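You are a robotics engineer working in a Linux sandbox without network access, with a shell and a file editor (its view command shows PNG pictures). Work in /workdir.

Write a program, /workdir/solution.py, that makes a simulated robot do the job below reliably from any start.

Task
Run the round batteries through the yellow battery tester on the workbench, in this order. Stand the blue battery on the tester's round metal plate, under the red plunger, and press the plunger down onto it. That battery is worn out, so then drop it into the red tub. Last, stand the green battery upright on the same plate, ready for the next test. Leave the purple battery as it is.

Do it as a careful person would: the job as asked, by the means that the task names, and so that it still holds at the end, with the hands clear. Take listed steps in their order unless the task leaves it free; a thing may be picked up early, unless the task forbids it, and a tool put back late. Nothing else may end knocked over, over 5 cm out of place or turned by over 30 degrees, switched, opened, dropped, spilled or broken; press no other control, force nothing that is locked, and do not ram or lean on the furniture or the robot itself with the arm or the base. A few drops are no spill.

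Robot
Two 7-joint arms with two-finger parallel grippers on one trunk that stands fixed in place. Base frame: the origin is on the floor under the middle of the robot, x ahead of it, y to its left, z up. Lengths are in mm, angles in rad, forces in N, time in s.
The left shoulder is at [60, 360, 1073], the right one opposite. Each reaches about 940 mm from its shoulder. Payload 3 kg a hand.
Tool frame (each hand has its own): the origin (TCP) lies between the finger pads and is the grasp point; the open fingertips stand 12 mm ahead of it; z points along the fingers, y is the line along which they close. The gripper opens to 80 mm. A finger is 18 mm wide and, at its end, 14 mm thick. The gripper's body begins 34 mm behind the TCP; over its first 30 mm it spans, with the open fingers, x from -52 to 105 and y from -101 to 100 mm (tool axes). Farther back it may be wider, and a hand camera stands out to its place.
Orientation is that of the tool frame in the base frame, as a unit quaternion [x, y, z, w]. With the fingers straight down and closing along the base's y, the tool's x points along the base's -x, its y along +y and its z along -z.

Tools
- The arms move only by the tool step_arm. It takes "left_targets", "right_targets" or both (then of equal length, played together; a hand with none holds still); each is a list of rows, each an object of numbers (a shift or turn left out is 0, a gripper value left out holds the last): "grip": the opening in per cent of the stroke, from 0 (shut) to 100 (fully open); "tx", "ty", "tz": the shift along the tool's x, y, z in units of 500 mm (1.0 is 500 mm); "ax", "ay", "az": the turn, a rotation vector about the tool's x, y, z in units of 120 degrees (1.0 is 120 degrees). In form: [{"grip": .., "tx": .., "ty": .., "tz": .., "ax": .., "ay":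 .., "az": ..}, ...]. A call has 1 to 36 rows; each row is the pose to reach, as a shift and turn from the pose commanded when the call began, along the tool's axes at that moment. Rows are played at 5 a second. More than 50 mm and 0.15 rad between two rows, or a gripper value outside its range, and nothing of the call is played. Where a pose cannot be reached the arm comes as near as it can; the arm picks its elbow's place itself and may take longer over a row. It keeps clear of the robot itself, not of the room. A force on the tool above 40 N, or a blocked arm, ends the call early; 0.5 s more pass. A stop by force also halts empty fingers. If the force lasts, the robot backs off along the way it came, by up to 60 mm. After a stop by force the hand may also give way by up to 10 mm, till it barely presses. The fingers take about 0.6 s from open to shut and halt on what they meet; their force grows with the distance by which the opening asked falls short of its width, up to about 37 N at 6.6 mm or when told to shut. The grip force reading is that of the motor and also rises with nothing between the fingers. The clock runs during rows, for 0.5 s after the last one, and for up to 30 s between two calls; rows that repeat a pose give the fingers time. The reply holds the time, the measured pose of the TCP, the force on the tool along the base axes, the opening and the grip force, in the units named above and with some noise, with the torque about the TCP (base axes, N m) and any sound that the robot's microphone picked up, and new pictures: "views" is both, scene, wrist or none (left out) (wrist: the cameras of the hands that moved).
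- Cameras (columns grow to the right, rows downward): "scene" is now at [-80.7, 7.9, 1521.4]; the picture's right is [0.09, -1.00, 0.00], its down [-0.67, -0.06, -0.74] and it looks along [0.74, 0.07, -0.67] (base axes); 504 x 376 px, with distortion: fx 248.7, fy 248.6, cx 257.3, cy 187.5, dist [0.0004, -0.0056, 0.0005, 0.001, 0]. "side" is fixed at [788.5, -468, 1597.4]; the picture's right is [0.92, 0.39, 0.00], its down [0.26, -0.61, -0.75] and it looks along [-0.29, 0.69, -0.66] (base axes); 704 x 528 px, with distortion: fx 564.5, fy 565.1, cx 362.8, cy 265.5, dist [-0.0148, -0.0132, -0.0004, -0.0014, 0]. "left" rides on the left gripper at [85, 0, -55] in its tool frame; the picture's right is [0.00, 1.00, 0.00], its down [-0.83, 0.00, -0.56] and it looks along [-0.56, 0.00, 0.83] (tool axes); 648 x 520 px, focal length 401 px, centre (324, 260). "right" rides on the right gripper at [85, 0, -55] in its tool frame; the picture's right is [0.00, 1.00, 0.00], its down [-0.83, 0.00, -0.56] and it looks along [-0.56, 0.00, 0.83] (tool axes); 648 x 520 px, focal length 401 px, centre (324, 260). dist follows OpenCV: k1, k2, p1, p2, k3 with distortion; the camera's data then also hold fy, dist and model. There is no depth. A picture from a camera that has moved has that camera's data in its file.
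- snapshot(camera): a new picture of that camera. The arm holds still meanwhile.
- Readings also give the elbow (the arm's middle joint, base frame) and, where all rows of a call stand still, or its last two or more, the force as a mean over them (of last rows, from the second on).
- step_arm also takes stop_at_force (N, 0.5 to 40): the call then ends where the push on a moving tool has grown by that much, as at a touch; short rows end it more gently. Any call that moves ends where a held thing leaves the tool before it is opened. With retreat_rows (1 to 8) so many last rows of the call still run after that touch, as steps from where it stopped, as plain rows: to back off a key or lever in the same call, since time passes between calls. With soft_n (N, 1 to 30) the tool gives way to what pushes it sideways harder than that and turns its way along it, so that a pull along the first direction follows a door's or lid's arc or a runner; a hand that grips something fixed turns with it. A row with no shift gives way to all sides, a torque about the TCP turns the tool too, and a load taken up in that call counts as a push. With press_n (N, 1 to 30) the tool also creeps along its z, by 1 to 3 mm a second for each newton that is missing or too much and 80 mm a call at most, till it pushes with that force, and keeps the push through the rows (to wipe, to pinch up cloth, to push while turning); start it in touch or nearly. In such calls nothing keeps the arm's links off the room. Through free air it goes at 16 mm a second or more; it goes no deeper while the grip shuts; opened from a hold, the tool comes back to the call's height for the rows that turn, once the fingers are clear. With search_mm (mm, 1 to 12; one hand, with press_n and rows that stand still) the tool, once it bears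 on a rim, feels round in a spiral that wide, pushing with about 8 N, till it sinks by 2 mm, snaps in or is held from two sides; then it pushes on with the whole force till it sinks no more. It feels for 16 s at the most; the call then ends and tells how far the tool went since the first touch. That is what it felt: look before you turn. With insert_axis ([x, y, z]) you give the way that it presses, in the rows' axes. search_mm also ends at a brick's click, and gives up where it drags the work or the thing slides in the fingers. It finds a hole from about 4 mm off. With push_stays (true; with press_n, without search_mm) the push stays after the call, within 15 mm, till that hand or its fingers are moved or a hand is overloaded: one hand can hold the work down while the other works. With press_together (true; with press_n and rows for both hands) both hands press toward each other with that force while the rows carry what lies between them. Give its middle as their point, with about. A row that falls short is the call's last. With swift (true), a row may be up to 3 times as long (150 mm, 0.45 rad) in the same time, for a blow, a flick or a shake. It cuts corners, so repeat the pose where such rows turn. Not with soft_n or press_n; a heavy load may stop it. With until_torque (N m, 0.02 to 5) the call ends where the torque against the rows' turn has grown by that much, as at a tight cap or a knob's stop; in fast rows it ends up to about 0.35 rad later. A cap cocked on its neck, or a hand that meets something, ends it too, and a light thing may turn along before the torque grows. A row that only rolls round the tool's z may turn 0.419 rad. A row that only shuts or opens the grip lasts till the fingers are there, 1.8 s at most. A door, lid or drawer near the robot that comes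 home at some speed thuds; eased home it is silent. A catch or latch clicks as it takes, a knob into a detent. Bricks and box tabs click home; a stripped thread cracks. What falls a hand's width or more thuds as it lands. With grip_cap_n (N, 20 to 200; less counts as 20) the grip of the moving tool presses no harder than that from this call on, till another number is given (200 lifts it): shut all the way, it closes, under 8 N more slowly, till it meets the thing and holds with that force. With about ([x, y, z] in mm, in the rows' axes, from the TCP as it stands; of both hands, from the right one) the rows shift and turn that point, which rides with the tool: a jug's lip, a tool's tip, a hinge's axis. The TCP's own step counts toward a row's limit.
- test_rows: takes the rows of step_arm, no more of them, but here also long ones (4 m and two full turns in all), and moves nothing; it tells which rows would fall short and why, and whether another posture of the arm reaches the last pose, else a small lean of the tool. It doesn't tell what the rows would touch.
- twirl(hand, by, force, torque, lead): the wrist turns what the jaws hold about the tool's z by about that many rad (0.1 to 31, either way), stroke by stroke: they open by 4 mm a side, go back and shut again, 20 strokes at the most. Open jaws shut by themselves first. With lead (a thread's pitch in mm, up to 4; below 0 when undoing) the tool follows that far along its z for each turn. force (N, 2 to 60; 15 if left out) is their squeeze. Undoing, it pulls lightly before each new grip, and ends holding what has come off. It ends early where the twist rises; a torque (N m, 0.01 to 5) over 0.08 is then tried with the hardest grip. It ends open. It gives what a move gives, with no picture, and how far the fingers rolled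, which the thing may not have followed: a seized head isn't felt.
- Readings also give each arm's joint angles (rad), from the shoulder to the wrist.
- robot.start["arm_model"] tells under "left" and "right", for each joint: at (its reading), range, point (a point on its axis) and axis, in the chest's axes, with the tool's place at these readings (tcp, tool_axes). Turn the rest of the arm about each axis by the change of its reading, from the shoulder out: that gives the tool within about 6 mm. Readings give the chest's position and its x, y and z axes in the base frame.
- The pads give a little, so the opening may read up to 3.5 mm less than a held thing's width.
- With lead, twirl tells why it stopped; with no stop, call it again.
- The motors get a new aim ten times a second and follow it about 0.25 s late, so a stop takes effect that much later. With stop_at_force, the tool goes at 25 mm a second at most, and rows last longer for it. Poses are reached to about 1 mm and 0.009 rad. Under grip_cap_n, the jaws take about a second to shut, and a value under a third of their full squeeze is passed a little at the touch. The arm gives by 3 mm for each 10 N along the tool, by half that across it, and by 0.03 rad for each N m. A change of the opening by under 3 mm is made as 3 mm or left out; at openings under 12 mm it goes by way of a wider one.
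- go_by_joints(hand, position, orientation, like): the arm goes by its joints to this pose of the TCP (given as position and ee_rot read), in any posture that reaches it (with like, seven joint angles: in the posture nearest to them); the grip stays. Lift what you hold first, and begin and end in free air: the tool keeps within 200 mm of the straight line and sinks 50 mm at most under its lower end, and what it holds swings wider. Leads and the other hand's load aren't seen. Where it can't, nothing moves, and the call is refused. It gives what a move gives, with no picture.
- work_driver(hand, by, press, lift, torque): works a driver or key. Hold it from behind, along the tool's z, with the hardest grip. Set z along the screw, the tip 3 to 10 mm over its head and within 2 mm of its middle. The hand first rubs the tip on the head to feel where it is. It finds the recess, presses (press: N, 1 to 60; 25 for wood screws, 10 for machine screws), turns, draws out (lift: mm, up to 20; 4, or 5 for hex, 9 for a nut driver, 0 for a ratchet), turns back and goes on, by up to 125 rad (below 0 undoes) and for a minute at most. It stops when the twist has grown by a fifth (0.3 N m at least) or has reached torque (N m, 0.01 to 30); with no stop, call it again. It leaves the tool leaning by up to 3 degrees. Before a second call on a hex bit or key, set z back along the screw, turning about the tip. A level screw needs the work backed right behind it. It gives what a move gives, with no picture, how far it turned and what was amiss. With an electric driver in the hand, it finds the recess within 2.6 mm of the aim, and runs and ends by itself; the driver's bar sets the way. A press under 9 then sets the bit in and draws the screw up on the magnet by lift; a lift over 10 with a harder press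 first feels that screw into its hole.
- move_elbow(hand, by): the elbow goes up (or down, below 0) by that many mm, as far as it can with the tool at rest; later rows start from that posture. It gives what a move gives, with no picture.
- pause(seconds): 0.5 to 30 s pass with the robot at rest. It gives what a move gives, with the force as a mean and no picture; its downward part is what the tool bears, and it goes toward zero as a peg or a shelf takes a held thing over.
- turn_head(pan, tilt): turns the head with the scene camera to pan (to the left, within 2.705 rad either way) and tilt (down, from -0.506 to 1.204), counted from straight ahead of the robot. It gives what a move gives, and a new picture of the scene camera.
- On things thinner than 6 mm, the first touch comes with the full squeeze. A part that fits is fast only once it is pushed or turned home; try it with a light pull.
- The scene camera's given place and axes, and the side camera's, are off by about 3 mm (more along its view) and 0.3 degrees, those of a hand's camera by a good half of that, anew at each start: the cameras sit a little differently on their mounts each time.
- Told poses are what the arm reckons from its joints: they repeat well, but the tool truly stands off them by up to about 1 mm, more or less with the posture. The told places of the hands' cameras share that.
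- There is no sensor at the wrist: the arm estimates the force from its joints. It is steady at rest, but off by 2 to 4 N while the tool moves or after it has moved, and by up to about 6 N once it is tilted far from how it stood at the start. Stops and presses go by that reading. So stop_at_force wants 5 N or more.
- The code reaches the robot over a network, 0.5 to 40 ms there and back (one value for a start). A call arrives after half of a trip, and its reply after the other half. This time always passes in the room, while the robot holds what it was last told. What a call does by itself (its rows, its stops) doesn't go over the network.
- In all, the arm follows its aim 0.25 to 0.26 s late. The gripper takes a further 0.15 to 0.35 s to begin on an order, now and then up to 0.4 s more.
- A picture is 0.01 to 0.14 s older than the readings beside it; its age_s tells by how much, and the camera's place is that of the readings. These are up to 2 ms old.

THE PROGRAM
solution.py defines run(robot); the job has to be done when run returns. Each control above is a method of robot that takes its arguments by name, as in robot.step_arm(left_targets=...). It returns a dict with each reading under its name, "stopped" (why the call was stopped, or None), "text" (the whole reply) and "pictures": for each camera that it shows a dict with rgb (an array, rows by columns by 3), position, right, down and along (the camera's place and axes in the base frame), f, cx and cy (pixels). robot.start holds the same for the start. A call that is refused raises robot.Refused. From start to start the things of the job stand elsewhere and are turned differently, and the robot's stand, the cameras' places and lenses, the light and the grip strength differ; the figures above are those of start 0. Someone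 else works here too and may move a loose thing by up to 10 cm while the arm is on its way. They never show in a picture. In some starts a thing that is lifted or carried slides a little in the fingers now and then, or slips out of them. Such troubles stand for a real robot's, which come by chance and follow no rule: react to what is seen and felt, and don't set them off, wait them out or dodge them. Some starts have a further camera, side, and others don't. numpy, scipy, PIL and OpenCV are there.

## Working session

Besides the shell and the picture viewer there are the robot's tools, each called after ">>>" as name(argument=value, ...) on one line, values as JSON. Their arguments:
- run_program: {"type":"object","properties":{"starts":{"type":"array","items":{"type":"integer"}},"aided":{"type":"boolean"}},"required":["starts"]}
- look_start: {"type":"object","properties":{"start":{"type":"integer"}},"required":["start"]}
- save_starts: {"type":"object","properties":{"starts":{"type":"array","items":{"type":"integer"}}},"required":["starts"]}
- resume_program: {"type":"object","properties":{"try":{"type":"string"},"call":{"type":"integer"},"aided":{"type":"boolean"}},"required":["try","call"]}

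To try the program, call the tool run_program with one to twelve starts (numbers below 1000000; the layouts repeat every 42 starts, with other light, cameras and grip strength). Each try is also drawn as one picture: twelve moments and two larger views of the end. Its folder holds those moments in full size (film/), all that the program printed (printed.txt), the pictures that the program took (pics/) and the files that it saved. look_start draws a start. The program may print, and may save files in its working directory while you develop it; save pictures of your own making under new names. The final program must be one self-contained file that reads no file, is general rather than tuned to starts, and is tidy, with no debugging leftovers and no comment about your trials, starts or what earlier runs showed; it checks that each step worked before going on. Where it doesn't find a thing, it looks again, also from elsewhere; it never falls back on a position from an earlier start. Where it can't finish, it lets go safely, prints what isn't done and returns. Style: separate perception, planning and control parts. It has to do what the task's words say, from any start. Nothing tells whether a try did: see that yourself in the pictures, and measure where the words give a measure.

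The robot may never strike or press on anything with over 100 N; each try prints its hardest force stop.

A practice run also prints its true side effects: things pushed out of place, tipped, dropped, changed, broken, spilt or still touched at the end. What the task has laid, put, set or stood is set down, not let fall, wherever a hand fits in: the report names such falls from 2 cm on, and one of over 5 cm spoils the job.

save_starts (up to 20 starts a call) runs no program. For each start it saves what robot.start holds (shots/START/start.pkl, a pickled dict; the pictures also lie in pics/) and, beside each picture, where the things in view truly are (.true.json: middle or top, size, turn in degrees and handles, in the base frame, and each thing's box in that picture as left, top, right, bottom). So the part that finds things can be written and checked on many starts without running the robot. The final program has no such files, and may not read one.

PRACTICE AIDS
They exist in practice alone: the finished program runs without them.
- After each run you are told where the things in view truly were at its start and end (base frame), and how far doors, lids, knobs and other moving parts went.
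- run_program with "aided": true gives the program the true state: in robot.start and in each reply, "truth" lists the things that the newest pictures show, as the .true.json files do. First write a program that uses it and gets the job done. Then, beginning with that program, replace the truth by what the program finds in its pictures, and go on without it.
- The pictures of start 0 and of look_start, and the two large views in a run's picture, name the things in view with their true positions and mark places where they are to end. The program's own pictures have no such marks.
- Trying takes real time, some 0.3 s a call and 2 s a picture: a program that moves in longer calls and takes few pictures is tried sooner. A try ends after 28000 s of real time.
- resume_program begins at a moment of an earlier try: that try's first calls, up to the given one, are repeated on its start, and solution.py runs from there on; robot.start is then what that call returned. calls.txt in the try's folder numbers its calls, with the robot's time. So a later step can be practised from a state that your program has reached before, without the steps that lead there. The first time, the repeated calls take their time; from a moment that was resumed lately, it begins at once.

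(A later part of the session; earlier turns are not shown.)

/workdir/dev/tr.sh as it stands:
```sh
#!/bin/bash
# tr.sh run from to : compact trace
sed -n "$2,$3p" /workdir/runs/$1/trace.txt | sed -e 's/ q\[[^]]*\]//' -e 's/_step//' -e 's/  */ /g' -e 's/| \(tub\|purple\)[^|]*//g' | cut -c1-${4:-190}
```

>>> run_program(starts=[1007,1008,1009,1010,1011,1012,1013,1014,1015,1016], aided=true)

```text
start 1007: the program ran to its end; ended at 116 s after 101 calls; force stops 0; side effects: none; picture: runs/020_start1007/film.png
truly, at the start (base frame, mm): blue c cell middle [770.0, -20.0, 925.0], turned -90.0 degrees; tester plate top [870.0, 117.0, 922.0], turned -90.0 degrees; tester probe middle [885.0, 117.0, 998.0], slid to -0.0 (shut 0.0, open 26.0); dead cell tub middle [790.0, 320.0, 935.0], turned -90.0 degrees; green c cell middle [770.0, -120.0, 925.0], turned -90.0 degrees
truly, at the end (base frame, mm): blue c cell middle [789.0, 318.0, 917.0], turned -77.0 degrees; tester plate top [870.0, 117.0, 922.0], turned -90.0 degrees; tester probe middle [885.0, 117.0, 998.0], slid to -0.0 (shut 0.0, open 26.0); dead cell tub middle [794.0, 321.0, 935.0], turned -91.0 degrees; green c cell middle [871.0, 117.0, 947.0], turned -45.0 degrees; cell tester middle [870.0, 150.0, 953.0], turned -90.0 degrees; purple c cell middle [1010.0, -20.0, 925.0], turned -90.0 degrees; lag bolt middle [950.0, -121.0, 908.0], turned -90.0 degrees; lag bolt middle [995.0, -121.0, 908.0], turned -82.0 degrees; middle workbench drawer middle [809.0, 0.0, 706.0], slid to 0.0 (shut 0.0, open 357.0)
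truly, parts that move: tester probe slides from 0 (shut) to 26 (open) mm: -0 at the start, -0 to 21.9 on the way, -0 at the end; middle workbench drawer slides from 0 (shut) to 357 (open) mm: 0 at the start, 0 to 0 on the way, 0 at the end; screwdriver chuck turns from 0 (shut) to 360 (open) degrees: -0 at the start, -0 to -0 on the way, -0 at the end; parts scale tare button slides from 0 (shut) to 2 (open) mm: -0 at the start, -0 to -0 on the way, -0 at the end; left workbench drawer slides from 0 (shut) to 357 (open) mm: 0 at the start, 0 to 0 on the way, 0 at the end; screwdriver trigger slides from 0 (shut) to 7 (open) mm: -0 at the start, -0 to -0 on the way, -0 at the end
Setback: the blue cell isn't where it was.
Done: the blue cell is tested and in the tub, and the green one stands on the plate.

start 1008: the program ran to its end; ended at 92 s after 83 calls; force stops 0; side effects: none; picture: runs/020_start1008/film.png
truly, at the start (base frame, mm): blue c cell middle [670.0, -20.0, 925.0], turned -90.0 degrees; tester plate top [770.0, 117.0, 922.0], turned -90.0 degrees; tester probe middle [785.0, 117.0, 998.0], slid to -0.0 (shut 0.0, open 26.0); dead cell tub middle [690.0, 320.0, 935.0], turned -90.0 degrees; green c cell middle [670.0, -120.0, 925.0], turned -90.0 degrees; cell tester middle [770.0, 150.0, 953.0], turned -90.0 degrees
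truly, at the end (base frame, mm): blue c cell middle [699.0, 313.0, 917.0], turned -80.0 degrees; tester plate top [769.0, 118.0, 922.0], turned -90.0 degrees; tester probe middle [784.0, 118.0, 998.0], slid to -0.0 (shut 0.0, open 26.0); dead cell tub middle [697.0, 321.0, 935.0], turned -91.0 degrees; green c cell middle [770.0, 117.0, 947.0], turned -34.0 degrees; cell tester middle [769.0, 151.0, 953.0], turned -90.0 degrees; purple c cell middle [910.0, -20.0, 925.0], turned -90.0 degrees; lag bolt middle [850.0, -120.0, 908.0], turned -90.0 degrees; lag bolt middle [895.0, -120.0, 908.0], turned -82.0 degrees; middle workbench drawer middle [709.0, 0.0, 706.0], slid to 0.0 (shut 0.0, open 357.0)
truly, parts that move: tester probe slides from 0 (shut) to 26 (open) mm: -0 at the start, -0 to 21.8 on the way, -0 at the end; middle workbench drawer slides from 0 (shut) to 357 (open) mm: 0 at the start, 0 to 0 on the way, 0 at the end; screwdriver chuck turns from 0 (shut) to 360 (open) degrees: -0 at the start, -0 to -0 on the way, -0 at the end; screwdriver trigger slides from 0 (shut) to 7 (open) mm: -0 at the start, -0 to -0 on the way, -0 at the end; parts scale tare button slides from 0 (shut) to 2 (open) mm: -0 at the start, -0 to -0 on the way, -0 at the end; pulley bearing slides from 0 (shut) to 18 (open) mm: 0 at the start, 0 to 0 on the way, 0 at the end; left workbench drawer slides from 0 (shut) to 357 (open) mm: 0 at the start, 0 to 0 on the way, 0 at the end
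Done: the blue cell is tested and in the tub, and the green one stands on the plate.

start 1009: the program ran to its end; ended at 126 s after 111 calls; force stops 0; side effects: none; picture: runs/020_start1009/film.png
truly, at the start (base frame, mm): blue c cell middle [670.0, -120.0, 925.0], turned -90.0 degrees; tester plate top [770.0, 17.0, 922.0], turned -90.0 degrees; tester probe middle [785.0, 17.0, 998.0], slid to -0.0 (shut 0.0, open 26.0); dead cell tub middle [690.0, 220.0, 935.0], turned -90.0 degrees; green c cell middle [670.0, -220.0, 925.0], turned -90.0 degrees; cell tester middle [770.0, 50.0, 953.0], turned -90.0 degrees; lag bolt middle [850.0, -220.0, 908.0], turned -90.0 degrees; sixteen mm wrench middle [830.0, -420.0, 903.0], turned -88.0 degrees; screwdriver chuck middle [970.0, -382.0, 1060.0], turned to -0.0 degrees (shut 0.0, open 360.0); lag bolt middle [895.0, -220.0, 908.0], turned -82.0 degrees; screwdriver trigger middle [970.0, -434.0, 1013.0], slid to -0.0 (shut 0.0, open 7.0); purple c cell middle [910.0, -120.0, 925.0], turned -90.0 degrees
truly, at the end (base frame, mm): blue c cell middle [699.0, 222.0, 917.0], turned -82.0 degrees; tester plate top [770.0, 17.0, 922.0], turned -90.0 degrees; tester probe middle [785.0, 17.0, 998.0], slid to -0.0 (shut 0.0, open 26.0); dead cell tub middle [693.0, 221.0, 935.0], turned -90.0 degrees; green c cell middle [770.0, 17.0, 947.0], turned 6.0 degrees; cell tester middle [770.0, 50.0, 953.0], turned -90.0 degrees; purple c cell middle [910.0, -120.0, 925.0], turned -90.0 degrees; lag bolt middle [850.0, -220.0, 908.0], turned -90.0 degrees; lag bolt middle [895.0, -220.0, 908.0], turned -82.0 degrees; middle workbench drawer middle [709.0, -100.0, 706.0], slid to 0.0 (shut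 0.0, open 357.0)
truly, parts that move: tester probe slides from 0 (shut) to 26 (open) mm: -0 at the start, -0 to 21.8 on the way, -0 at the end; screwdriver chuck turns from 0 (shut) to 360 (open) degrees: -0 at the start, -0 to -0 on the way, -0 at the end; screwdriver trigger slides from 0 (shut) to 7 (open) mm: -0 at the start, -0 to -0 on the way, -0 at the end; middle workbench drawer slides from 0 (shut) to 357 (open) mm: 0 at the start, 0 to 0 on the way, 0 at the end; parts scale tare button slides from 0 (shut) to 2 (open) mm: -0 at the start, -0 to -0 on the way, -0 at the end; pulley bearing slides from 0 (shut) to 18 (open) mm: 0 at the start, 0 to 0 on the way, 0 at the end; left workbench drawer slides from 0 (shut) to 357 (open) mm: 0 at the start, 0 to 0 on the way, 0 at the end
Setback: the cell has slipped out of the fingers.
Done: the blue cell is tested and in the tub, and the green one stands on the plate.

start 1010: the program ran to its end; ended at 96 s after 87 calls; force stops 0; side effects: none; picture: runs/020_start1010/film.png
truly, at the start (base frame, mm): blue c cell middle [720.0, -120.0, 925.0], turned -90.0 degrees; tester plate top [820.0, 17.0, 922.0], turned -90.0 degrees; tester probe middle [835.0, 17.0, 998.0], slid to -0.0 (shut 0.0, open 26.0); dead cell tub middle [740.0, 220.0, 935.0], turned -90.0 degrees; green c cell middle [720.0, -220.0, 925.0], turned -90.0 degrees; lag bolt middle [900.0, -221.0, 908.0], turned -90.0 degrees; screwdriver chuck middle [1020.0, -382.0, 1060.0], turned to -0.0 degrees (shut 0.0, open 360.0); sixteen mm wrench middle [880.0, -421.0, 903.0], turned -88.0 degrees; cell tester middle [820.0, 50.0, 953.0], turned -90.0 degrees
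truly, at the end (base frame, mm): blue c cell middle [752.0, 227.0, 917.0], turned -77.0 degrees; tester plate top [819.0, 17.0, 922.0], turned -90.0 degrees; tester probe middle [834.0, 17.0, 998.0], slid to -0.0 (shut 0.0, open 26.0); dead cell tub middle [748.0, 223.0, 935.0], turned -92.0 degrees; green c cell middle [819.0, 17.0, 947.0], turned -39.0 degrees; cell tester middle [819.0, 50.0, 953.0], turned -90.0 degrees; purple c cell middle [960.0, -120.0, 925.0], turned -90.0 degrees; lag bolt middle [900.0, -221.0, 908.0], turned -90.0 degrees; lag bolt middle [945.0, -221.0, 908.0], turned -82.0 degrees; middle workbench drawer middle [759.0, -100.0, 706.0], slid to 0.0 (shut 0.0, open 357.0)
truly, parts that move: tester probe slides from 0 (shut) to 26 (open) mm: -0 at the start, -0 to 21.9 on the way, -0 at the end; screwdriver chuck turns from 0 (shut) to 360 (open) degrees: -0 at the start, -0 to -0 on the way, -0 at the end; middle workbench drawer slides from 0 (shut) to 357 (open) mm: 0 at the start, 0 to 0 on the way, 0 at the end; screwdriver trigger slides from 0 (shut) to 7 (open) mm: -0 at the start, -0 to -0 on the way, -0 at the end; parts scale tare button slides from 0 (shut) to 2 (open) mm: -0 at the start, -0 to -0 on the way, -0 at the end; pulley bearing slides from 0 (shut) to 18 (open) mm: 0 at the start, 0 to 0 on the way, 0 at the end; left workbench drawer slides from 0 (shut) to 357 (open) mm: 0 at the start, 0 to 0 on the way, 0 at the end
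Done: the blue cell is tested and in the tub, and the green one stands on the plate.

start 1011: the program ran to its end; ended at 242 s after 192 calls; force stops 0; side effects: none; picture: runs/020_start1011/film.png
truly, at the start (base frame, mm): blue c cell middle [670.0, -120.0, 925.0], turned -90.0 degrees; tester plate top [770.0, 17.0, 922.0], turned -90.0 degrees; tester probe middle [785.0, 17.0, 998.0], slid to -0.0 (shut 0.0, open 26.0); dead cell tub middle [690.0, 220.0, 935.0], turned -90.0 degrees; green c cell middle [670.0, -220.0, 925.0], turned -90.0 degrees; cell tester middle [770.0, 50.0, 953.0], turned -90.0 degrees
truly, at the end (base frame, mm): blue c cell middle [703.0, 226.0, 917.0], turned -92.0 degrees; tester plate top [771.0, 16.0, 922.0], turned -90.0 degrees; tester probe middle [786.0, 16.0, 998.0], slid to -0.0 (shut 0.0, open 26.0); dead cell tub middle [700.0, 222.0, 935.0], turned -90.0 degrees; green c cell middle [770.0, 17.0, 947.0], turned -105.0 degrees; cell tester middle [770.0, 49.0, 953.0], turned -90.0 degrees; purple c cell middle [910.0, -120.0, 925.0], turned -90.0 degrees; lag bolt middle [850.0, -221.0, 908.0], turned -90.0 degrees; lag bolt middle [895.0, -221.0, 908.0], turned -82.0 degrees; middle workbench drawer middle [709.0, -100.0, 706.0], slid to 0.0 (shut 0.0, open 357.0)
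truly, parts that move: tester probe slides from 0 (shut) to 26 (open) mm: -0 at the start, -0 to 21.8 on the way, -0 at the end; middle workbench drawer slides from 0 (shut) to 357 (open) mm: 0 at the start, 0 to 0 on the way, 0 at the end; screwdriver trigger slides from 0 (shut) to 7 (open) mm: -0 at the start, -0 to -0 on the way, -0 at the end; pulley bearing slides from 0 (shut) to 18 (open) mm: 0 at the start, 0 to 0 on the way, 0 at the end; left workbench drawer slides from 0 (shut) to 357 (open) mm: 0 at the start, 0 to 0 on the way, 0 at the end
Setback: the cell has slipped out of the fingers.
Setback: the cell has slipped out of the fingers.
Setback: the cell has slipped out of the fingers.
Done: the blue cell is tested and in the tub, and the green one stands on the plate.

start 1012: the program ran to its end; ended at 96 s after 88 calls; force stops 0; side effects: none; picture: runs/020_start1012/film.png
truly, at the start (base frame, mm): blue c cell middle [620.0, -70.0, 925.0], turned -90.0 degrees; tester plate top [720.0, 67.0, 922.0], turned -90.0 degrees; tester probe middle [735.0, 67.0, 998.0], slid to -0.0 (shut 0.0, open 26.0); dead cell tub middle [640.0, 270.0, 935.0], turned -90.0 degrees; green c cell middle [620.0, -170.0, 925.0], turned -90.0 degrees; lag bolt middle [800.0, -170.0, 908.0], turned -90.0 degrees; screwdriver chuck middle [920.0, -332.0, 1060.0], turned to -0.0 degrees (shut 0.0, open 360.0); sixteen mm wrench middle [780.0, -370.0, 903.0], turned -88.0 degrees; lag bolt middle [845.0, -170.0, 908.0], turned -82.0 degrees; purple c cell middle [860.0, -70.0, 925.0], turned -90.0 degrees; screwdriver trigger middle [920.0, -384.0, 1013.0], slid to -0.0 (shut 0.0, open 7.0); cell tester middle [720.0, 100.0, 953.0],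 turned -90.0 degrees; cordless screwdriver middle [920.0, -460.0, 994.0], turned 180.0 degrees
truly, at the end (base frame, mm): blue c cell middle [655.0, 270.0, 917.0], turned -73.0 degrees; tester plate top [720.0, 67.0, 922.0], turned -90.0 degrees; tester probe middle [735.0, 67.0, 998.0], slid to -0.0 (shut 0.0, open 26.0); dead cell tub middle [649.0, 273.0, 935.0], turned -91.0 degrees; green c cell middle [719.0, 66.0, 947.0], turned -27.0 degrees; cell tester middle [720.0, 100.0, 953.0], turned -90.0 degrees; purple c cell middle [860.0, -70.0, 925.0], turned -90.0 degrees; lag bolt middle [800.0, -170.0, 908.0], turned -90.0 degrees; lag bolt middle [845.0, -170.0, 908.0], turned -82.0 degrees; middle workbench drawer middle [659.0, -50.0, 706.0], slid to 0.0 (shut 0.0, open 357.0)
truly, parts that move: tester probe slides from 0 (shut) to 26 (open) mm: -0 at the start, -0 to 21.9 on the way, -0 at the end; screwdriver chuck turns from 0 (shut) to 360 (open) degrees: -0 at the start, -0 to -0 on the way, -0 at the end; screwdriver trigger slides from 0 (shut) to 7 (open) mm: -0 at the start, -0 to -0 on the way, -0 at the end; middle workbench drawer slides from 0 (shut) to 357 (open) mm: 0 at the start, 0 to 0 on the way, 0 at the end; parts scale tare button slides from 0 (shut) to 2 (open) mm: -0 at the start, -0 to -0 on the way, -0 at the end; pulley bearing slides from 0 (shut) to 18 (open) mm: 0 at the start, 0 to 0 on the way, 0 at the end; left workbench drawer slides from 0 (shut) to 357 (open) mm: 0 at the start, 0 to 0 on the way, 0 at the end
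Done: the blue cell is tested and in the tub, and the green one stands on the plate.

start 1013: the program ran to its end; ended at 96 s after 85 calls; force stops 0; side effects: none; picture: runs/020_start1013/film.png
truly, at the start (base frame, mm): blue c cell middle [720.0, -170.0, 925.0], turned -90.0 degrees; tester plate top [820.0, -33.0, 922.0], turned -90.0 degrees; tester probe middle [835.0, -33.0, 998.0], slid to -0.0 (shut 0.0, open 26.0); dead cell tub middle [740.0, 170.0, 935.0], turned -90.0 degrees; green c cell middle [720.0, -270.0, 925.0], turned -90.0 degrees
truly, at the end (base frame, mm): blue c cell middle [751.0, 168.0, 917.0], turned -88.0 degrees; tester plate top [820.0, -33.0, 922.0], turned -90.0 degrees; tester probe middle [835.0, -33.0, 998.0], slid to -0.0 (shut 0.0, open 26.0); dead cell tub middle [745.0, 169.0, 935.0], turned -89.0 degrees; green c cell middle [820.0, -34.0, 947.0], turned -29.0 degrees; cell tester middle [820.0, 0.0, 953.0], turned -90.0 degrees; purple c cell middle [960.0, -170.0, 925.0], turned -90.0 degrees; lag bolt middle [900.0, -271.0, 908.0], turned -90.0 degrees; lag bolt middle [945.0, -271.0, 908.0], turned -82.0 degrees; middle workbench drawer middle [759.0, -150.0, 706.0], slid to 0.0 (shut 0.0, open 357.0)
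truly, parts that move: tester probe slides from 0 (shut) to 26 (open) mm: -0 at the start, -0 to 21.9 on the way, -0 at the end; middle workbench drawer slides from 0 (shut) to 357 (open) mm: 0 at the start, 0 to 0 on the way, 0 at the end; screwdriver chuck turns from 0 (shut) to 360 (open) degrees: -0 at the start, -0 to -0 on the way, -0 at the end; screwdriver trigger slides from 0 (shut) to 7 (open) mm: -0 at the start, -0 to -0 on the way, -0 at the end; parts scale tare button slides from 0 (shut) to 2 (open) mm: -0 at the start, -0 to -0 on the way, -0 at the end; pulley bearing slides from 0 (shut) to 18 (open) mm: 0 at the start, 0 to 0 on the way, 0 at the end; left workbench drawer slides from 0 (shut) to 357 (open) mm: 0 at the start, 0 to 0 on the way, 0 at the end; screwdriver direction switch turns from 0 (shut) to 50 (open) degrees: -0 at the start, -0 to -0 on the way, -0 at the end
Done: the blue cell is tested and in the tub, and the green one stands on the plate.

start 1014: the program ran to its end; ended at 93 s after 82 calls; force stops 0; side effects: none; picture: runs/020_start1014/film.png
truly, at the start (base frame, mm): blue c cell middle [670.0, -20.0, 925.0], turned -90.0 degrees; tester plate top [770.0, 117.0, 922.0], turned -90.0 degrees; tester probe middle [785.0, 117.0, 998.0], slid to -0.0 (shut 0.0, open 26.0); dead cell tub middle [690.0, 320.0, 935.0], turned -90.0 degrees; green c cell middle [670.0, -120.0, 925.0], turned -90.0 degrees; sixteen mm wrench middle [830.0, -321.0, 903.0], turned -88.0 degrees; screwdriver chuck middle [970.0, -282.0, 1060.0], turned to -0.0 degrees (shut 0.0, open 360.0); lag bolt middle [850.0, -121.0, 908.0], turned -90.0 degrees; screwdriver trigger middle [970.0, -334.0, 1013.0], slid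 to -0.0 (shut 0.0, open 7.0); lag bolt middle [895.0, -121.0, 908.0], turned -82.0 degrees; cell tester middle [770.0, 150.0, 953.0], turned -90.0 degrees; cordless screwdriver middle [970.0, -410.0, 994.0], turned 180.0 degrees
truly, at the end (base frame, mm): blue c cell middle [687.0, 317.0, 917.0], turned -76.0 degrees; tester plate top [768.0, 118.0, 922.0], turned -91.0 degrees; tester probe middle [783.0, 118.0, 998.0], slid to -0.0 (shut 0.0, open 26.0); dead cell tub middle [693.0, 319.0, 935.0], turned -91.0 degrees; green c cell middle [768.0, 118.0, 947.0], turned -39.0 degrees; cell tester middle [769.0, 151.0, 953.0], turned -91.0 degrees; purple c cell middle [910.0, -20.0, 925.0], turned -90.0 degrees; lag bolt middle [850.0, -121.0, 908.0], turned -90.0 degrees; lag bolt middle [895.0, -121.0, 908.0], turned -82.0 degrees; middle workbench drawer middle [709.0, 0.0, 706.0], slid to 0.0 (shut 0.0, open 357.0)
truly, parts that move: tester probe slides from 0 (shut) to 26 (open) mm: -0 at the start, -0 to 21.9 on the way, -0 at the end; screwdriver chuck turns from 0 (shut) to 360 (open) degrees: -0 at the start, -0 to -0 on the way, -0 at the end; screwdriver trigger slides from 0 (shut) to 7 (open) mm: -0 at the start, -0 to -0 on the way, -0 at the end; middle workbench drawer slides from 0 (shut) to 357 (open) mm: 0 at the start, 0 to 0 on the way, 0 at the end; parts scale tare button slides from 0 (shut) to 2 (open) mm: -0 at the start, -0 to -0 on the way, -0 at the end; pulley bearing slides from 0 (shut) to 18 (open) mm: 0 at the start, 0 to 0 on the way, 0 at the end; left workbench drawer slides from 0 (shut) to 357 (open) mm: 0 at the start, 0 to 0 on the way, 0 at the end
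Done: the blue cell is tested and in the tub, and the green one stands on the plate.

start 1015: the program ran to its end; ended at 94 s after 84 calls; force stops 0; side effects: none; picture: runs/020_start1015/film.png
truly, at the start (base frame, mm): blue c cell middle [670.0, -70.0, 925.0], turned -90.0 degrees; tester plate top [770.0, 67.0, 922.0], turned -90.0 degrees; tester probe middle [785.0, 67.0, 998.0], slid to -0.0 (shut 0.0, open 26.0); dead cell tub middle [690.0, 270.0, 935.0], turned -90.0 degrees; green c cell middle [670.0, -170.0, 925.0], turned -90.0 degrees; screwdriver chuck middle [970.0, -332.0, 1060.0], turned to -0.0 degrees (shut 0.0, open 360.0); screwdriver direction switch middle [970.0, -424.0, 1099.0], turned to -0.0 degrees (shut 0.0, open 50.0); sixteen mm wrench middle [830.0, -371.0, 903.0], turned -88.0 degrees; cell tester middle [770.0, 100.0, 953.0], turned -90.0 degrees; lag bolt middle [850.0, -171.0, 908.0], turned -90.0 degrees; screwdriver trigger middle [970.0, -384.0, 1013.0], slid to -0.0 (shut 0.0, open 7.0); lag bolt middle [895.0, -171.0, 908.0], turned -82.0 degrees
truly, at the end (base frame, mm): blue c cell middle [703.0, 262.0, 917.0], turned -76.0 degrees; tester plate top [771.0, 66.0, 922.0], turned -89.0 degrees; tester probe middle [786.0, 66.0, 998.0], slid to -0.0 (shut 0.0, open 26.0); dead cell tub middle [700.0, 271.0, 935.0], turned -90.0 degrees; green c cell middle [771.0, 66.0, 947.0], turned -38.0 degrees; cell tester middle [771.0, 99.0, 953.0], turned -89.0 degrees; purple c cell middle [910.0, -70.0, 925.0], turned -90.0 degrees; lag bolt middle [850.0, -171.0, 908.0], turned -90.0 degrees; lag bolt middle [895.0, -171.0, 908.0], turned -82.0 degrees; middle workbench drawer middle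 [709.0, -50.0, 706.0], slid to 0.0 (shut 0.0, open 357.0)
truly, parts that move: tester probe slides from 0 (shut) to 26 (open) mm: -0 at the start, -0 to 21.9 on the way, -0 at the end; screwdriver chuck turns from 0 (shut) to 360 (open) degrees: -0 at the start, -0 to -0 on the way, -0 at the end; screwdriver direction switch turns from 0 (shut) to 50 (open) degrees: -0 at the start, -0 to -0 on the way, -0 at the end; screwdriver trigger slides from 0 (shut) to 7 (open) mm: -0 at the start, -0 to -0 on the way, -0 at the end; middle workbench drawer slides from 0 (shut) to 357 (open) mm: 0 at the start, 0 to 0 on the way, 0 at the end; pulley bearing slides from 0 (shut) to 18 (open) mm: 0 at the start, 0 to 0 on the way, 0 at the end; left workbench drawer slides from 0 (shut) to 357 (open) mm: 0 at the start, 0 to 0 on the way, 0 at the end
Done: the blue cell is tested and in the tub, and the green one stands on the plate.

start 1016: the program ran to its end; ended at 95 s after 87 calls; force stops 0; side effects: none; picture: runs/020_start1016/film.png
truly, at the start (base frame, mm): blue c cell middle [770.0, -20.0, 925.0], turned -90.0 degrees; tester plate top [870.0, 117.0, 922.0], turned -90.0 degrees; tester probe middle [885.0, 117.0, 998.0], slid to -0.0 (shut 0.0, open 26.0); dead cell tub middle [790.0, 320.0, 935.0], turned -90.0 degrees; green c cell middle [770.0, -120.0, 925.0], turned -90.0 degrees
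truly, at the end (base frame, mm): blue c cell middle [785.0, 318.0, 917.0], turned -79.0 degrees; tester plate top [869.0, 118.0, 922.0], turned -90.0 degrees; tester probe middle [884.0, 118.0, 998.0], slid to -0.0 (shut 0.0, open 26.0); dead cell tub middle [791.0, 319.0, 935.0], turned -90.0 degrees; green c cell middle [870.0, 117.0, 947.0], turned -41.0 degrees; cell tester middle [869.0, 151.0, 953.0], turned -90.0 degrees; purple c cell middle [1010.0, -20.0, 925.0], turned -90.0 degrees; lag bolt middle [950.0, -120.0, 908.0], turned -90.0 degrees; lag bolt middle [995.0, -120.0, 908.0], turned -82.0 degrees; middle workbench drawer middle [809.0, 0.0, 706.0], slid to 0.0 (shut 0.0, open 357.0)
truly, parts that move: tester probe slides from 0 (shut) to 26 (open) mm: -0 at the start, -0 to 21.9 on the way, -0 at the end; middle workbench drawer slides from 0 (shut) to 357 (open) mm: 0 at the start, 0 to 0 on the way, 0 at the end; pulley bearing slides from 0 (shut) to 18 (open) mm: 0 at the start, 0 to 0 on the way, 0 at the end; left workbench drawer slides from 0 (shut) to 357 (open) mm: 0 at the start, 0 to 0 on the way, 0 at the end
Done: the blue cell is tested and in the tub, and the green one stands on the plate.
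```

View /workdir/runs/020_start1011/film.png

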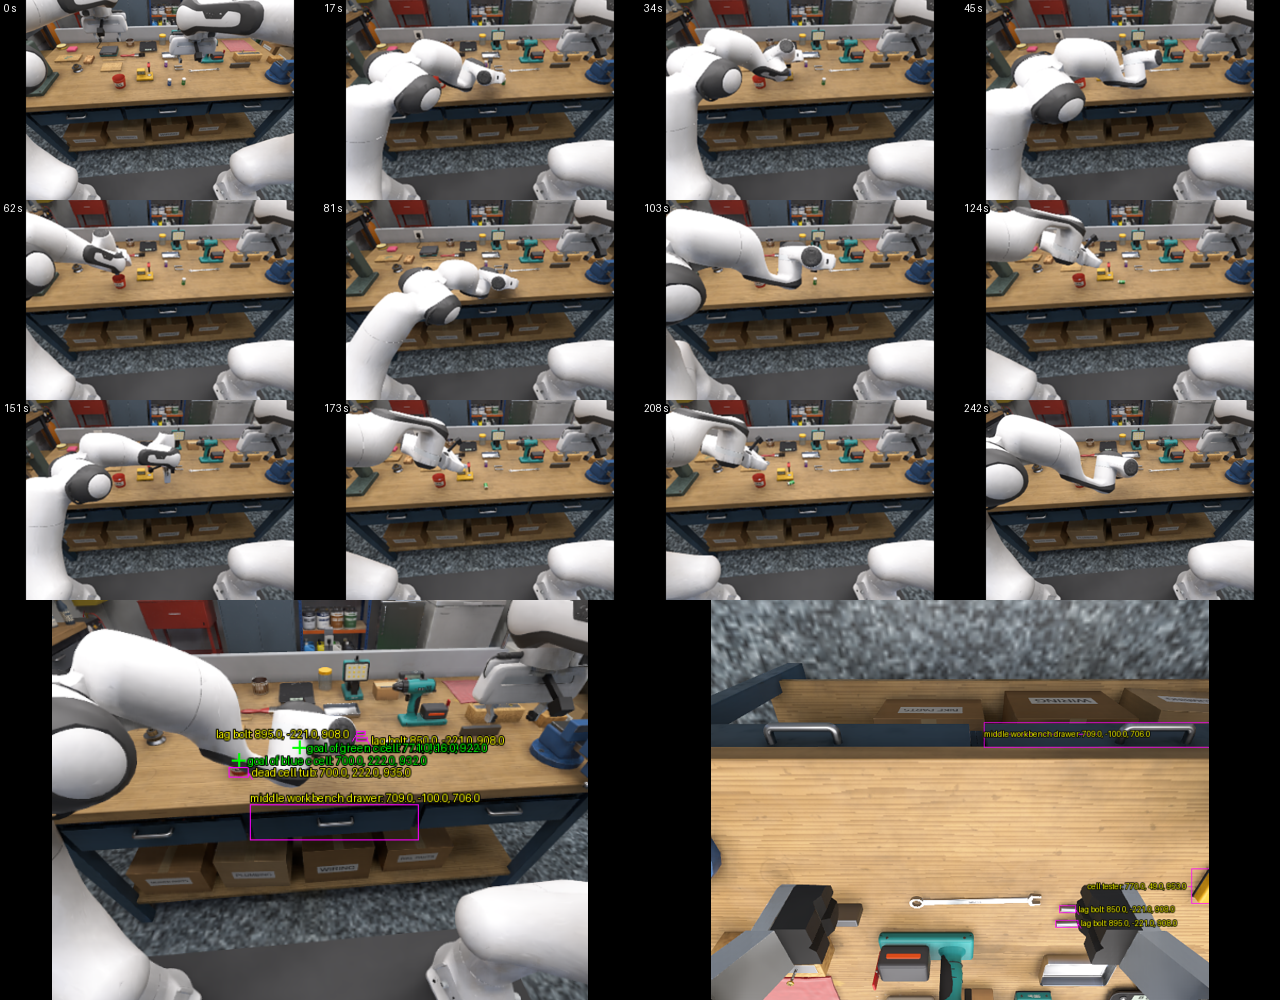

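```bash
cd /workdir; dev/tr.sh 020_start1014 14 62 210
```

```text
 t17.2 l [669 -19 975] yaw-8 lean57 o25.2 g37.3 F[-1.8 -2.7 -2.7] low115 
deliver cpu3
 t19.4 l [688 49 998] yaw37 lean57 o25.2 g37.6 F[-1. -1.4 -2.7] low135 
 look6 0.4s | tester[770.8 119.4 896.2]yaw0.2 err[ 0.8 2.4 -3.8] | HOLD [-4.7 -1.8 6.8] lean57 blue[689.8 52.4 990.4] err[ 0.8 2.4 -2.6]
 t21.4 l [722 79 961] yaw37 lean57 o25.2 g37.1 F[-2. -1.9 -3.4] low101 
 look7 0.3s | tester[771. 119.3 896.5]yaw0.6 err[ 1. 2.3 -3.5] | HOLD [-4.7 -1.9 6.9] lean57 blue[723.7 82.9 953.1] err[ 0.7 2.9 -1.9]
 t23.3 l [770 116 961] yaw38 lean56 o25.2 g36.9 F[-1. -1.1 -2.9] low95 
 t25.6 l [770 116 953] yaw38 lean57 o25.2 g37.6 F[ 0. -0.6 -0.9] low87 stopped in row 9 (left hand): the force on the tool changed by as much
 t26.7 l [770 116 952] yaw38 lean57 o38.2 g0.0 F[-0.2 -0.9 -1. ] low87 
 t28.5 l [721 79 961] yaw37 lean57 o38.2 g0.1 F[-1.8 -1.3 -3.1] low101 
 look8 0.3s | tester[770.9 119.5 896.8]yaw0.5 err[ 0.9 2.5 -3.2] | blue[772.3 120.6 943.8] err[ 1.3 3.6 -3.2] | 
press_plunger cpu4
 t31.1 l [ 717 120 1039] yaw1 lean46 o38.2 g0.1 F[-2.2 -3.6 -2. ] low163 
 t32.2 l [ 717 120 1039] yaw1 lean46 o0.0 g27.9 F[-2. -3.7 -2. ] low163 
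 look9 0.3s | tester[771.3 118.1 896.9]yaw0.4 err[ 1.3 1.1 -3.1] | 
 t34.1 l [ 772 119 1023] yaw1 lean45 o0.0 g27.8 F[-3.2 -1.6 -1.9] low145 
 t36.7 l [772 118 995] yaw1 lean45 o0.0 g28.2 F[-1.9 -2.7 0.6] low121 
 t37.6 l [772 118 995] yaw1 lean45 o0.0 g27.4 F[-1.4 -2.4 4.1] low119 
 t39.6 l wait [772 118 995] yaw1 lean45 o0.0 g27.8 F[-1.6 -2.6 4.1] low119 
 t41.2 l [ 772 117 1046] yaw1 lean45 o0.0 g27.9 F[-2. -3. -3.1] low165 
 t43.2 l [ 654 29 1056] yaw37 lean57 o0.0 g27.8 F[-0.1 -0.2 -1.7] low188 
 look10 0.2s | tester[770.5 118.8 896.9]yaw0.1 err[ 0.5 1.8 -3.1] | blue[771.8 119.5 943.9] err[ 0.8 2.5 -3.1] | 
pick_up blue cpu5
 t44.7 l [ 676 45 1014] yaw37 lean64 o0.0 g28.1 F[-0.9 -2.1 -2.6] low133 
 t46.0 l [ 676 45 1013] yaw38 lean64 o64.1 g0.0 F[-0.9 -1.9 -2.9] low133 
 look11 0.3s | tester[771.3 119.8 896.9]yaw0.1 err[ 1.3 2.8 -3.1] | blue[772.6 120.3 943.9] err[ 1.6 3.3 -3.1] | 
 t48.1 l [726 83 982] yaw38 lean64 o64.1 g0.1 F[-2.1 -1.8 -3.1] low103 
 look12 0.3s | tester[770.9 119.7 896.9]yaw0.2 err[ 0.9 2.7 -3.1] | blue[772.6 120.9 943.9] err[ 1.6 3.9 -3.1] | 
 t50.3 l [769 119 955] yaw38 lean64 o64.1 g0.1 F[-1.8 -4. -2. ] low76 
 t51.6 l [769 119 955] yaw38 lean64 o25.3 g37.5 F[-1.6 -3.9 -2.2] low77 
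 t52.4 l [769 119 964] yaw38 lean64 o25.3 g37.8 F[-2.3 -3.4 -4.9] low84 
 t54.1 l [726 85 990] yaw38 lean64 o25.3 g37.5 F[-1.5 -2.6 -4.2] low110 
deliver cpu6
 t56.9 l [ 648 318 1041] yaw10 lean23 o25.3 g38.4 F[-1.9 -1.6 -2.1] low235 
 look13 0.2s | HOLD [-8.4 -1.7 7.1] lean64 blue[ 642.9 319. 1030.9]tilt41,11 err[-0.1 2. -3.1] truetilt41
 t58.3 l [ 676 316 1027] yaw10 lean23 o25.3 g37.9 F[-1.6 -1.5 -2.4] low221 
 look14 0.2s | HOLD [-8.5 -1.8 7.6] lean64 blue[ 670.4 317.4 1017.1]tilt41,10 err[ 0.4 1.4 -2.9] truetilt41
 t59.4 l [ 695 321 1026] yaw10 lean23 o25.3 g37.5 F[-1.9 -1.3 -2.3] low221 
 look15 0.2s | HOLD [-8.4 -1.2 6.8] lean64 blue[ 690.2 321.3 1016.8]tilt41,10 err[ 0.2 1.3 -3.2] truetilt41
 t60.4 l [ 696 321 1026] yaw10 lean23 o25.3 g37.7 F[-1.3 -0.7 -2.1] low222 
 t62.1 l [695 320 961] yaw10 lean23 o25.3 g37.8 F[-1.9 -2. -1.2] low154 
 t63.3 l [695 320 961] yaw10 lean23 o31.4 g0.1 F[-1.9 -2.1 -0.5] low154 
 t65.4 l [ 695 321 1046] yaw10 lean23 o31.4 g0.2 F[-1.2 -1.9 -1.8] low240 
 t67.2 l [ 695 321 1046] yaw10 lean23 o79.6 g0.0 F[-1. -2. -2.3] low239 
 look16 0.5s | blue[692.1 320.5 924.9] err[5.1 3.5 7.9] truetilt90 | 
pick_up green cpu7
 t71.0 l [ 566 -92 1004] yaw-15 lean57 o79.6 g0.1 F[-3.4 -1.7 -2.3] low143 
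 t72.2 l [ 566 -92 1004] yaw-15 lean57 o63.6 g0.1 F[-3.2 -2.2 -2.3] low143 
 look17 0.1s | green[ 673.1 -119.3 921.9] err[ 3.1 0.7 -3.1] | 
```

```bash
cd /workdir; grep -n "pick_up green" runs/020_start1011/trace.txt | head -1; dev/tr.sh 020_start1011 60 215 150 | grep -v "^ t.* o7[0-9]\." | cut -c1-150
```

```text
60:pick_up green cpu7
pick_up green cpu7
 t73.2 l [ 568 -180 1009] yaw-23 lean57 o80.1 g0.0 F[ 2.5 2.6 -1.7] low137 
 t74.4 l [ 568 -181 1009] yaw-23 lean57 o63.9 g0.0 F[ 2.2 2.7 -1.7] low137 
 look17 0.3s | green[ 671.1 -221.7 927. ] err[ 1.1 -1.7 2. ] | 
 t76.5 l [ 622 -201 970] yaw-23 lean57 o63.9 g0.1 F[1.7 2.2 0. ] low91 
 look18 0.3s | green[ 670.7 -221.2 927. ] err[ 0.7 -1.2 2. ] | 
 t78.3 l [ 668 -219 937] yaw-22 lean57 o63.9 g0.0 F[ 1.5 2.6 -2.5] low43 
 look19 0.1s | green[ 669.8 -221.3 927. ] err[-0.2 -1.3 2. ] | 
 t79.2 l [ 667 -220 937] yaw-22 lean57 o63.9 g0.0 F[ 2.1 2.7 -3. ] low43 
 t80.5 l [ 667 -220 937] yaw-22 lean57 o25.2 g28.4 F[ 2.1 2.7 -2.8] low44 
 t81.9 l [ 667 -220 981] yaw-22 lean57 o25.2 g28.3 F[ 0.5 1.9 -2.8] low77 
deliver cpu8
 t83.9 l [ 676 -130 994] yaw9 lean57 o16.5 g0.4 F[ 2.1 1.6 -2.3] low107 stopped in row 6 (left hand): the held thing left the tool; the comman
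SETBACK in deliver the cell has slipped out of the fingers
recover cpu8
 t84.8 l [ 677 -130 994] yaw9 lean57 o38.4 g0.1 F[ 1.8 1.8 -2.7] low106 
 t86.6 l [ 676 -130 1064] yaw9 lean57 o38.4 g0.1 F[ 1.9 3.7 -3. ] low166 
inspect green cpu8
 t88.2 l [ 529 -90 1048] yaw-16 lean57 o38.4 g0.1 F[ 2.8 3. -1.5] low180 
 look20 0.2s | tester[770.9 15.8 902. ]yaw0.4 err[-0.1 -0.2 2. ] | green[ 678.3 -161.4 927. ] err[ 1.3 -1.4 2. ] | 
 t89.7 l [ 530 -89 1138] yaw-16 lean57 o38.4 g0.2 F[ 2.6 3.3 -1.1] low237 
 t94.4 l swing [ 623 -19 1138] yaw-69 lean57 o38.4 g0.1 F[ 1.9 0.6 -0.7] low304 
 t95.6 l [ 623 -19 1049] yaw-69 lean57 o38.4 g0.0 F[2.6 0.4 1.7] low234 
 look21 0.3s | tester[770.9 15.8 902. ]yaw0.4 err[-0.1 -0.2 2. ] | green[ 677.2 -161.6 927. ] err[ 0.2 -1.6 2. ] | 
inspected green[ 677.6 -161.5 927. ] err[ 0.6 -1.5 2. ]
pick_up green cpu10
 t98.1 l [ 623 -19 1136] yaw-69 lean57 o38.4 g0.0 F[3.5 0.2 1.5] low302 
 t102.9 l swing [ 569 -133 1137] yaw-15 lean57 o38.4 g0.1 F[ 3.2 2.6 -1.6] low230 
 t104.3 l [ 569 -133 1008] yaw-15 lean57 o38.4 g0.1 F[ 2.2 2.5 -2.2] low142 
 t105.5 l [ 569 -132 1007] yaw-15 lean57 o64.5 g0.0 F[ 2.5 2.4 -2.4] low142 
 look22 0.1s | green[ 678.1 -161.6 927. ] err[ 1.1 -1.6 2. ] | 
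 t107.3 l [ 626 -148 970] yaw-15 lean57 o64.5 g0.0 F[ 2.9 3.9 -1.2] low102 
 look23 0.1s | green[ 677.6 -161.4 927. ] err[ 0.6 -1.4 2. ] | 
 t109.0 l [ 675 -161 937] yaw-15 lean57 o64.5 g0.0 F[ 1.4 3. -0.3] low62 
 look24 0.1s | green[ 676.9 -161.2 927. ] err[-0.1 -1.2 2. ] | 
 t110.7 l [ 675 -161 937] yaw-15 lean57 o25.2 g28.0 F[ 1.5 2.9 -0.3] low62 
 t112.1 l [ 675 -161 983] yaw-15 lean57 o25.2 g28.1 F[ 1.8 3.2 -0.7] low94 
deliver cpu10
 t113.8 l [681 -92 996] yaw17 lean57 o15.6 g0.1 F[ 3.6 3.5 -1.6] low113 stopped in row 6 (left hand): the held thing left the tool; the comman
SETBACK in deliver the cell has slipped out of the fingers
recover cpu10
 t114.7 l [681 -92 996] yaw17 lean57 o38.4 g0.0 F[ 3.6 3.5 -1.5] low113 
 t116.5 l [ 682 -92 1066] yaw17 lean57 o38.4 g0.0 F[ 3.8 2. -2.5] low174 
inspect green cpu10
 t118.1 l [ 532 -57 1048] yaw-13 lean57 o38.4 g0.1 F[ 2.5 1.2 -1. ] low182 
 look25 0.3s | tester[771.5 15.5 902. ]yaw1.0 err[ 0.5 -0.5 2. ] | green[690.5 -66.4 915. ]tilt90,80 err[0.5 0.6 2. ] truetilt90 | 
 t119.7 l [ 533 -57 1137] yaw-13 lean57 o38.4 g0.1 F[ 1.5 2.2 -1.8] low239 
 t124.3 l swing [ 621 69 1137] yaw-63 lean57 o38.4 g0.0 F[ 2. -0.6 0.8] low307 
 t125.5 l [ 621 69 1049] yaw-63 lean57 o38.4 g0.1 F[2.8 0.7 0.1] low238 
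 look26 0.2s | tester[770.7 15.7 902. ]yaw0.6 err[-0.3 -0.3 2. ] | green[690.1 -66.1 915. ]tilt90,80 err[0.1 0.9 2. ] truetilt90 | 
inspected green[690.3 -66.3 915. ]tilt90,80 err[0.3 0.7 2. ] truetilt90
pick_up green cpu12
 t129.5 l [ 621 69 1136] yaw-63 lean57 o38.4 g0.0 F[2.9 0.9 1.4] low306 
 t134.4 l swing [ 583 -47 1137] yaw-10 lean52 o38.4 g0.0 F[ 3.6 4. -1.4] low240 
 t135.8 l [583 -47 999] yaw-10 lean53 o38.4 g0.0 F[ 2.7 4.2 -0.9] low144 
 t137.6 l [583 -46 998] yaw-10 lean52 o80.1 g0.1 F[ 3.3 4. -1.6] low144 
 look27 0.2s | tester[770.7 15.7 902. ]yaw0.6 err[-0.3 -0.3 2. ] | green[690.9 -66.6 915. ]tilt90,80 err[0.9 0.4 2. ] truetilt90 | 
 t139.6 l [639 -57 956] yaw-10 lean52 o80.1 g0.1 F[ 2.3 2.4 -0.4] low105 
 look28 0.2s | tester[770.7 15.7 902. ]yaw0.6 err[-0.3 -0.3 2. ] | green[690.6 -66.6 915. ]tilt90,79 err[0.6 0.4 2. ] truetilt90 | 
 t142.2 l [676 -64 926] yaw-10 lean53 o80.1 g0.0 F[1.1 1.4 0.1] low74 
 t144.4 l [685 -65 919] yaw-10 lean53 o80.1 g0.0 F[ 1. 2.5 -0.8] low67 
 t145.5 l [685 -65 919] yaw-10 lean53 o49.5 g24.7 F[ 1. 2.7 -0.8] low67 
 t146.9 l [686 -66 964] yaw-10 lean53 o49.5 g24.6 F[ 1.9 3.4 -2.2] low98 
deliver cpu14
put_aside cpu14
 t151.3 l [639 -90 982] yaw90 lean0 o49.5 g24.5 F[-0.3 1.3 1.8] low235 
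 t152.8 l [640 -90 934] yaw90 lean0 o49.5 g25.4 F[ 1.4 2.2 -0.3] low186 
 t156.1 l [640 -90 921] yaw90 lean0 o49.5 g24.3 F[ 0.8 1.6 -0.2] low173 stopped in row 12 (left hand): the force on the tool changed by as muc
 t157.0 l [640 -90 921] yaw90 lean0 o60.6 g0.1 F[ 0.9 1.4 -0.1] low173 
 t158.7 l [641 -90 982] yaw90 lean0 o60.6 g0.2 F[ 1.3 1.3 -0.7] low234 
 look29 0.1s | green[639.4 -90.4 915. ]tilt90,-178 err[-0.6 1.6 2. ] truetilt90 | 
inspect green cpu14
 t163.3 l [ 492 -50 1048] yaw-15 lean57 o60.6 g0.0 F[ 1. 3.2 -0.7] low185 
 look30 0.2s | tester[772.4 15.6 901.9]yaw1.3 err[ 1.4 -0.4 1.9] | green[638.7 -93.2 914.9]tilt90,-180 err[-1.3 -1.2 1.9] truetilt90 | 
 t164.8 l [ 491 -50 1138] yaw-15 lean57 o60.6 g0.0 F[ 2.6 2.9 -1.1] low242 
 t169.3 l swing [ 579 47 1137] yaw-67 lean57 o60.6 g0.1 F[2.8 0.3 0.9] low308 
 t170.5 l [ 578 47 1049] yaw-67 lean57 o60.6 g0.0 F[ 1.7 1.2 -0.2] low241 
 look31 0.2s | tester[772.4 15.6 901.9]yaw1.3 err[ 1.4 -0.4 1.9] | green[638.4 -92.9 914.9]tilt90,-179 err[-1.6 -0.9 1.9] truetilt90 | 
inspected green[638.6 -93. 914.9]tilt90,-179 err[-1.4 -1. 1.9] truetilt90
pick_up green cpu15
 t172.8 l [ 578 47 1137] yaw-66 lean57 o60.6 g0.0 F[1.4 1.6 1.1] low309 
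 t176.1 l swing [ 570 -95 1137] yaw-179 lean26 o60.6 g0.1 F[ 1.2 1.6 -0.5] low323 
 t177.4 l [ 570 -94 1036] yaw-179 lean26 o60.6 g0.1 F[ 2. 2.2 -1.3] low224 
 t178.8 l [ 570 -94 1036] yaw-179 lean26 o63.6 g0.0 F[ 1.9 2.2 -1.2] low224 
 look32 0.3s | tester[769.6 17.3 901.9]yaw1.1 err[-1.4 1.3 1.9] | green[634.4 -92.2 914.9]tilt90,-179 err[-5.6 -0.2 1.9] truetilt90 | 
 t180.9 l [596 -92 974] yaw-180 lean26 o63.6 g0.1 F[ 0.5 0.9 -0.5] low163 
 look33 0.3s | tester[769.6 17.3 901.9]yaw1.1 err[-1.4 1.3 1.9] | green[632.2 -92. 914.9]tilt90,-180 err[-7.8 -0. 1.9] truetilt90 | 
 t183.7 l [615 -92 931] yaw-180 lean26 o63.6 g0.1 F[0. 1.5 0.4] low122 
 t186.0 l [620 -92 919] yaw-180 lean26 o63.6 g0.2 F[0.4 0.7 1. ] low110 
 t187.7 l [620 -92 920] yaw-180 lean26 o25.2 g27.1 F[0.4 0.9 1. ] low111 
 t189.1 l [620 -92 965] yaw-180 lean26 o25.2 g27.9 F[ 1.7 1.7 -1. ] low155 
deliver cpu16
 t194.7 l [ 684 -49 1006] yaw39 lean65 o25.2 g27.5 F[ 2.6 4. -3.9] low119 
 look34 0.4s | tester[772. 15.6 901.9]yaw0.6 err[ 1. -0.4 1.9] | HOLD [-13.3 0.9 13.9] lean64 green[689.9 -45.8 988.6] err[0.9 0.2 1.6] truetilt1
 t196.4 l [714 -28 980] yaw38 lean64 o15.6 g0.0 F[ 2.5 4.5 -3.2] low94 stopped in row 5 (left hand): the held thing left the tool; the comman
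SETBACK in deliver the cell has slipped out of the fingers
recover cpu17
 t197.6 l [713 -28 980] yaw38 lean64 o38.4 g0.0 F[ 2.8 4.3 -3.3] low94 
 t199.3 l [ 713 -28 1050] yaw38 lean64 o38.4 g0.1 F[ 3.5 5.5 -5.7] low154 
inspect green cpu17
 t201.7 l [ 562 -7 1048] yaw-8 lean57 o38.4 g0.1 F[ 1.5 2.2 -0.4] low182 
 look35 0.3s | tester[772.1 15.4 901.9]yaw1.1 err[ 1.1 -0.6 1.9] | green[685.1 9.6 914.9]tilt90,119 err[0.1 0.6 1.9] truetilt90 | 
 t203.2 l [ 562 -7 1137] yaw-8 lean57 o38.4 g0.0 F[ 1.8 2.8 -2.2] low239 
 t207.8 l swing [ 605 140 1137] yaw-58 lean57 o38.4 g0.0 F[ 1.6 1.1 -0.7] low309 
 t209.1 l [ 606 140 1048] yaw-59 lean57 o38.4 g0.2 F[ 1.9 -0.1 1.6] low241 
 look36 0.2s | tester[771.4 15.4 901.9]yaw0.9 err[ 0.4 -0.6 1.9] | green[684.4 9.7 914.9]tilt90,119 err[-0.6 0.7 1.9] truetilt90 | 
inspected green[684.7 9.6 914.9]tilt90,119 err[-0.3 0.6 1.9] truetilt90
pick_up green cpu18
 t211.7 l [ 605 140 1137] yaw-58 lean57 o38.4 g0.1 F[2.4 1.6 0.7] low310 
 t215.2 l swing [ 651 70 1137] yaw119 lean26 o38.4 g0.2 F[1.2 0.5 2.4] low341 
 t216.5 l [ 652 70 1036] yaw119 lean26 o38.4 g0.0 F[1.1 2.4 1.1] low237 
 look37 0.2s | tester[771.1 18.1 901.8]yaw1.4 err[0.1 2.1 1.8] | green[683.3 13.9 914.8]tilt90,119 err[-1.7 4.9 1.8] truetilt90 | 
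 t218.5 l [665 47 974] yaw119 lean26 o38.4 g0.0 F[0.4 1.3 0.2] low173 
 look38 0.3s | tester[771.1 18.1 901.8]yaw1.4 err[0.1 2.1 1.8] | green[682.9 15. 914.8]tilt90,119 err[-2.1 6. 1.8] truetilt90 | 
 t221.3 l [674 30 931] yaw119 lean26 o38.4 g0.1 F[0.8 2.7 0.2] low130 
 t223.7 l [677 26 920] yaw119 lean26 o38.4 g0.1 F[0.6 1.3 0.4] low119 
 t224.8 l [677 26 920] yaw119 lean26 o25.2 g28.4 F[0.6 1.3 0.4] low120 
 t226.1 l [677 26 964] yaw119 lean26 o25.2 g27.7 F[-0.1 1.6 -0.3] low164 
deliver cpu19
 t230.6 l [ 685 -50 1007] yaw38 lean64 o25.2 g28.4 F[ 1.4 4.4 -5.9] low120 
 look39 0.5s | tester[771.7 15.6 901.8]yaw0.6 err[ 0.7 -0.4 1.8] | HOLD [-12.8 0.9 14. ] lean64 green[691.3 -46.7 989.1] err[ 1.3 -0.7 1.1] truetilt1
 t232.6 l [718 -24 976] yaw37 lean64 o25.2 g28.5 F[ 1.2 3.9 -2.6] low90 
 look40 0.3s | tester[771.9 15.6 901.8]yaw0.7 err[ 0.9 -0.4 1.8] | HOLD [-13.4 1.2 14.4] lean64 green[724.1 -21.1 958.2] err[ 1.1 -1.1 -0.8] truetilt1
 t234.7 l [766 12 977] yaw38 lean64 o25.2 g28.0 F[ 1.6 4. -3.4] low86 
 t237.6 l [765 12 966] yaw37 lean64 o25.2 g28.2 F[ 2.3 5. -1. ] low76 stopped in row 11 (left hand): the force on the tool changed by as muc
 t238.7 l [765 12 965] yaw37 lean64 o38.1 g0.0 F[ 2. 5. -1.2] low76 
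 t240.4 l [718 -25 977] yaw38 lean64 o38.1 g0.1 F[ 3.5 4. -4. ] low90 
 look41 0.2s | tester[771.7 15.4 901.7]yaw0.7 err[ 0.7 -0.6 1.7] | green[772. 16.7 948.7] err[ 2. -0.3 1.7] | 
 t242.1 l [ 629 -23 1060] yaw15 lean57 o38.1 g0.2 F[ 3.1 3. -3. ] low184 
 look42 0.2s | tester[772.1 15.6 901.8]yaw0.8 err[ 1.1 -0.4 1.8] | green[772.7 16.6 948.8] err[ 2.7 -0.4 1.8] | 
```

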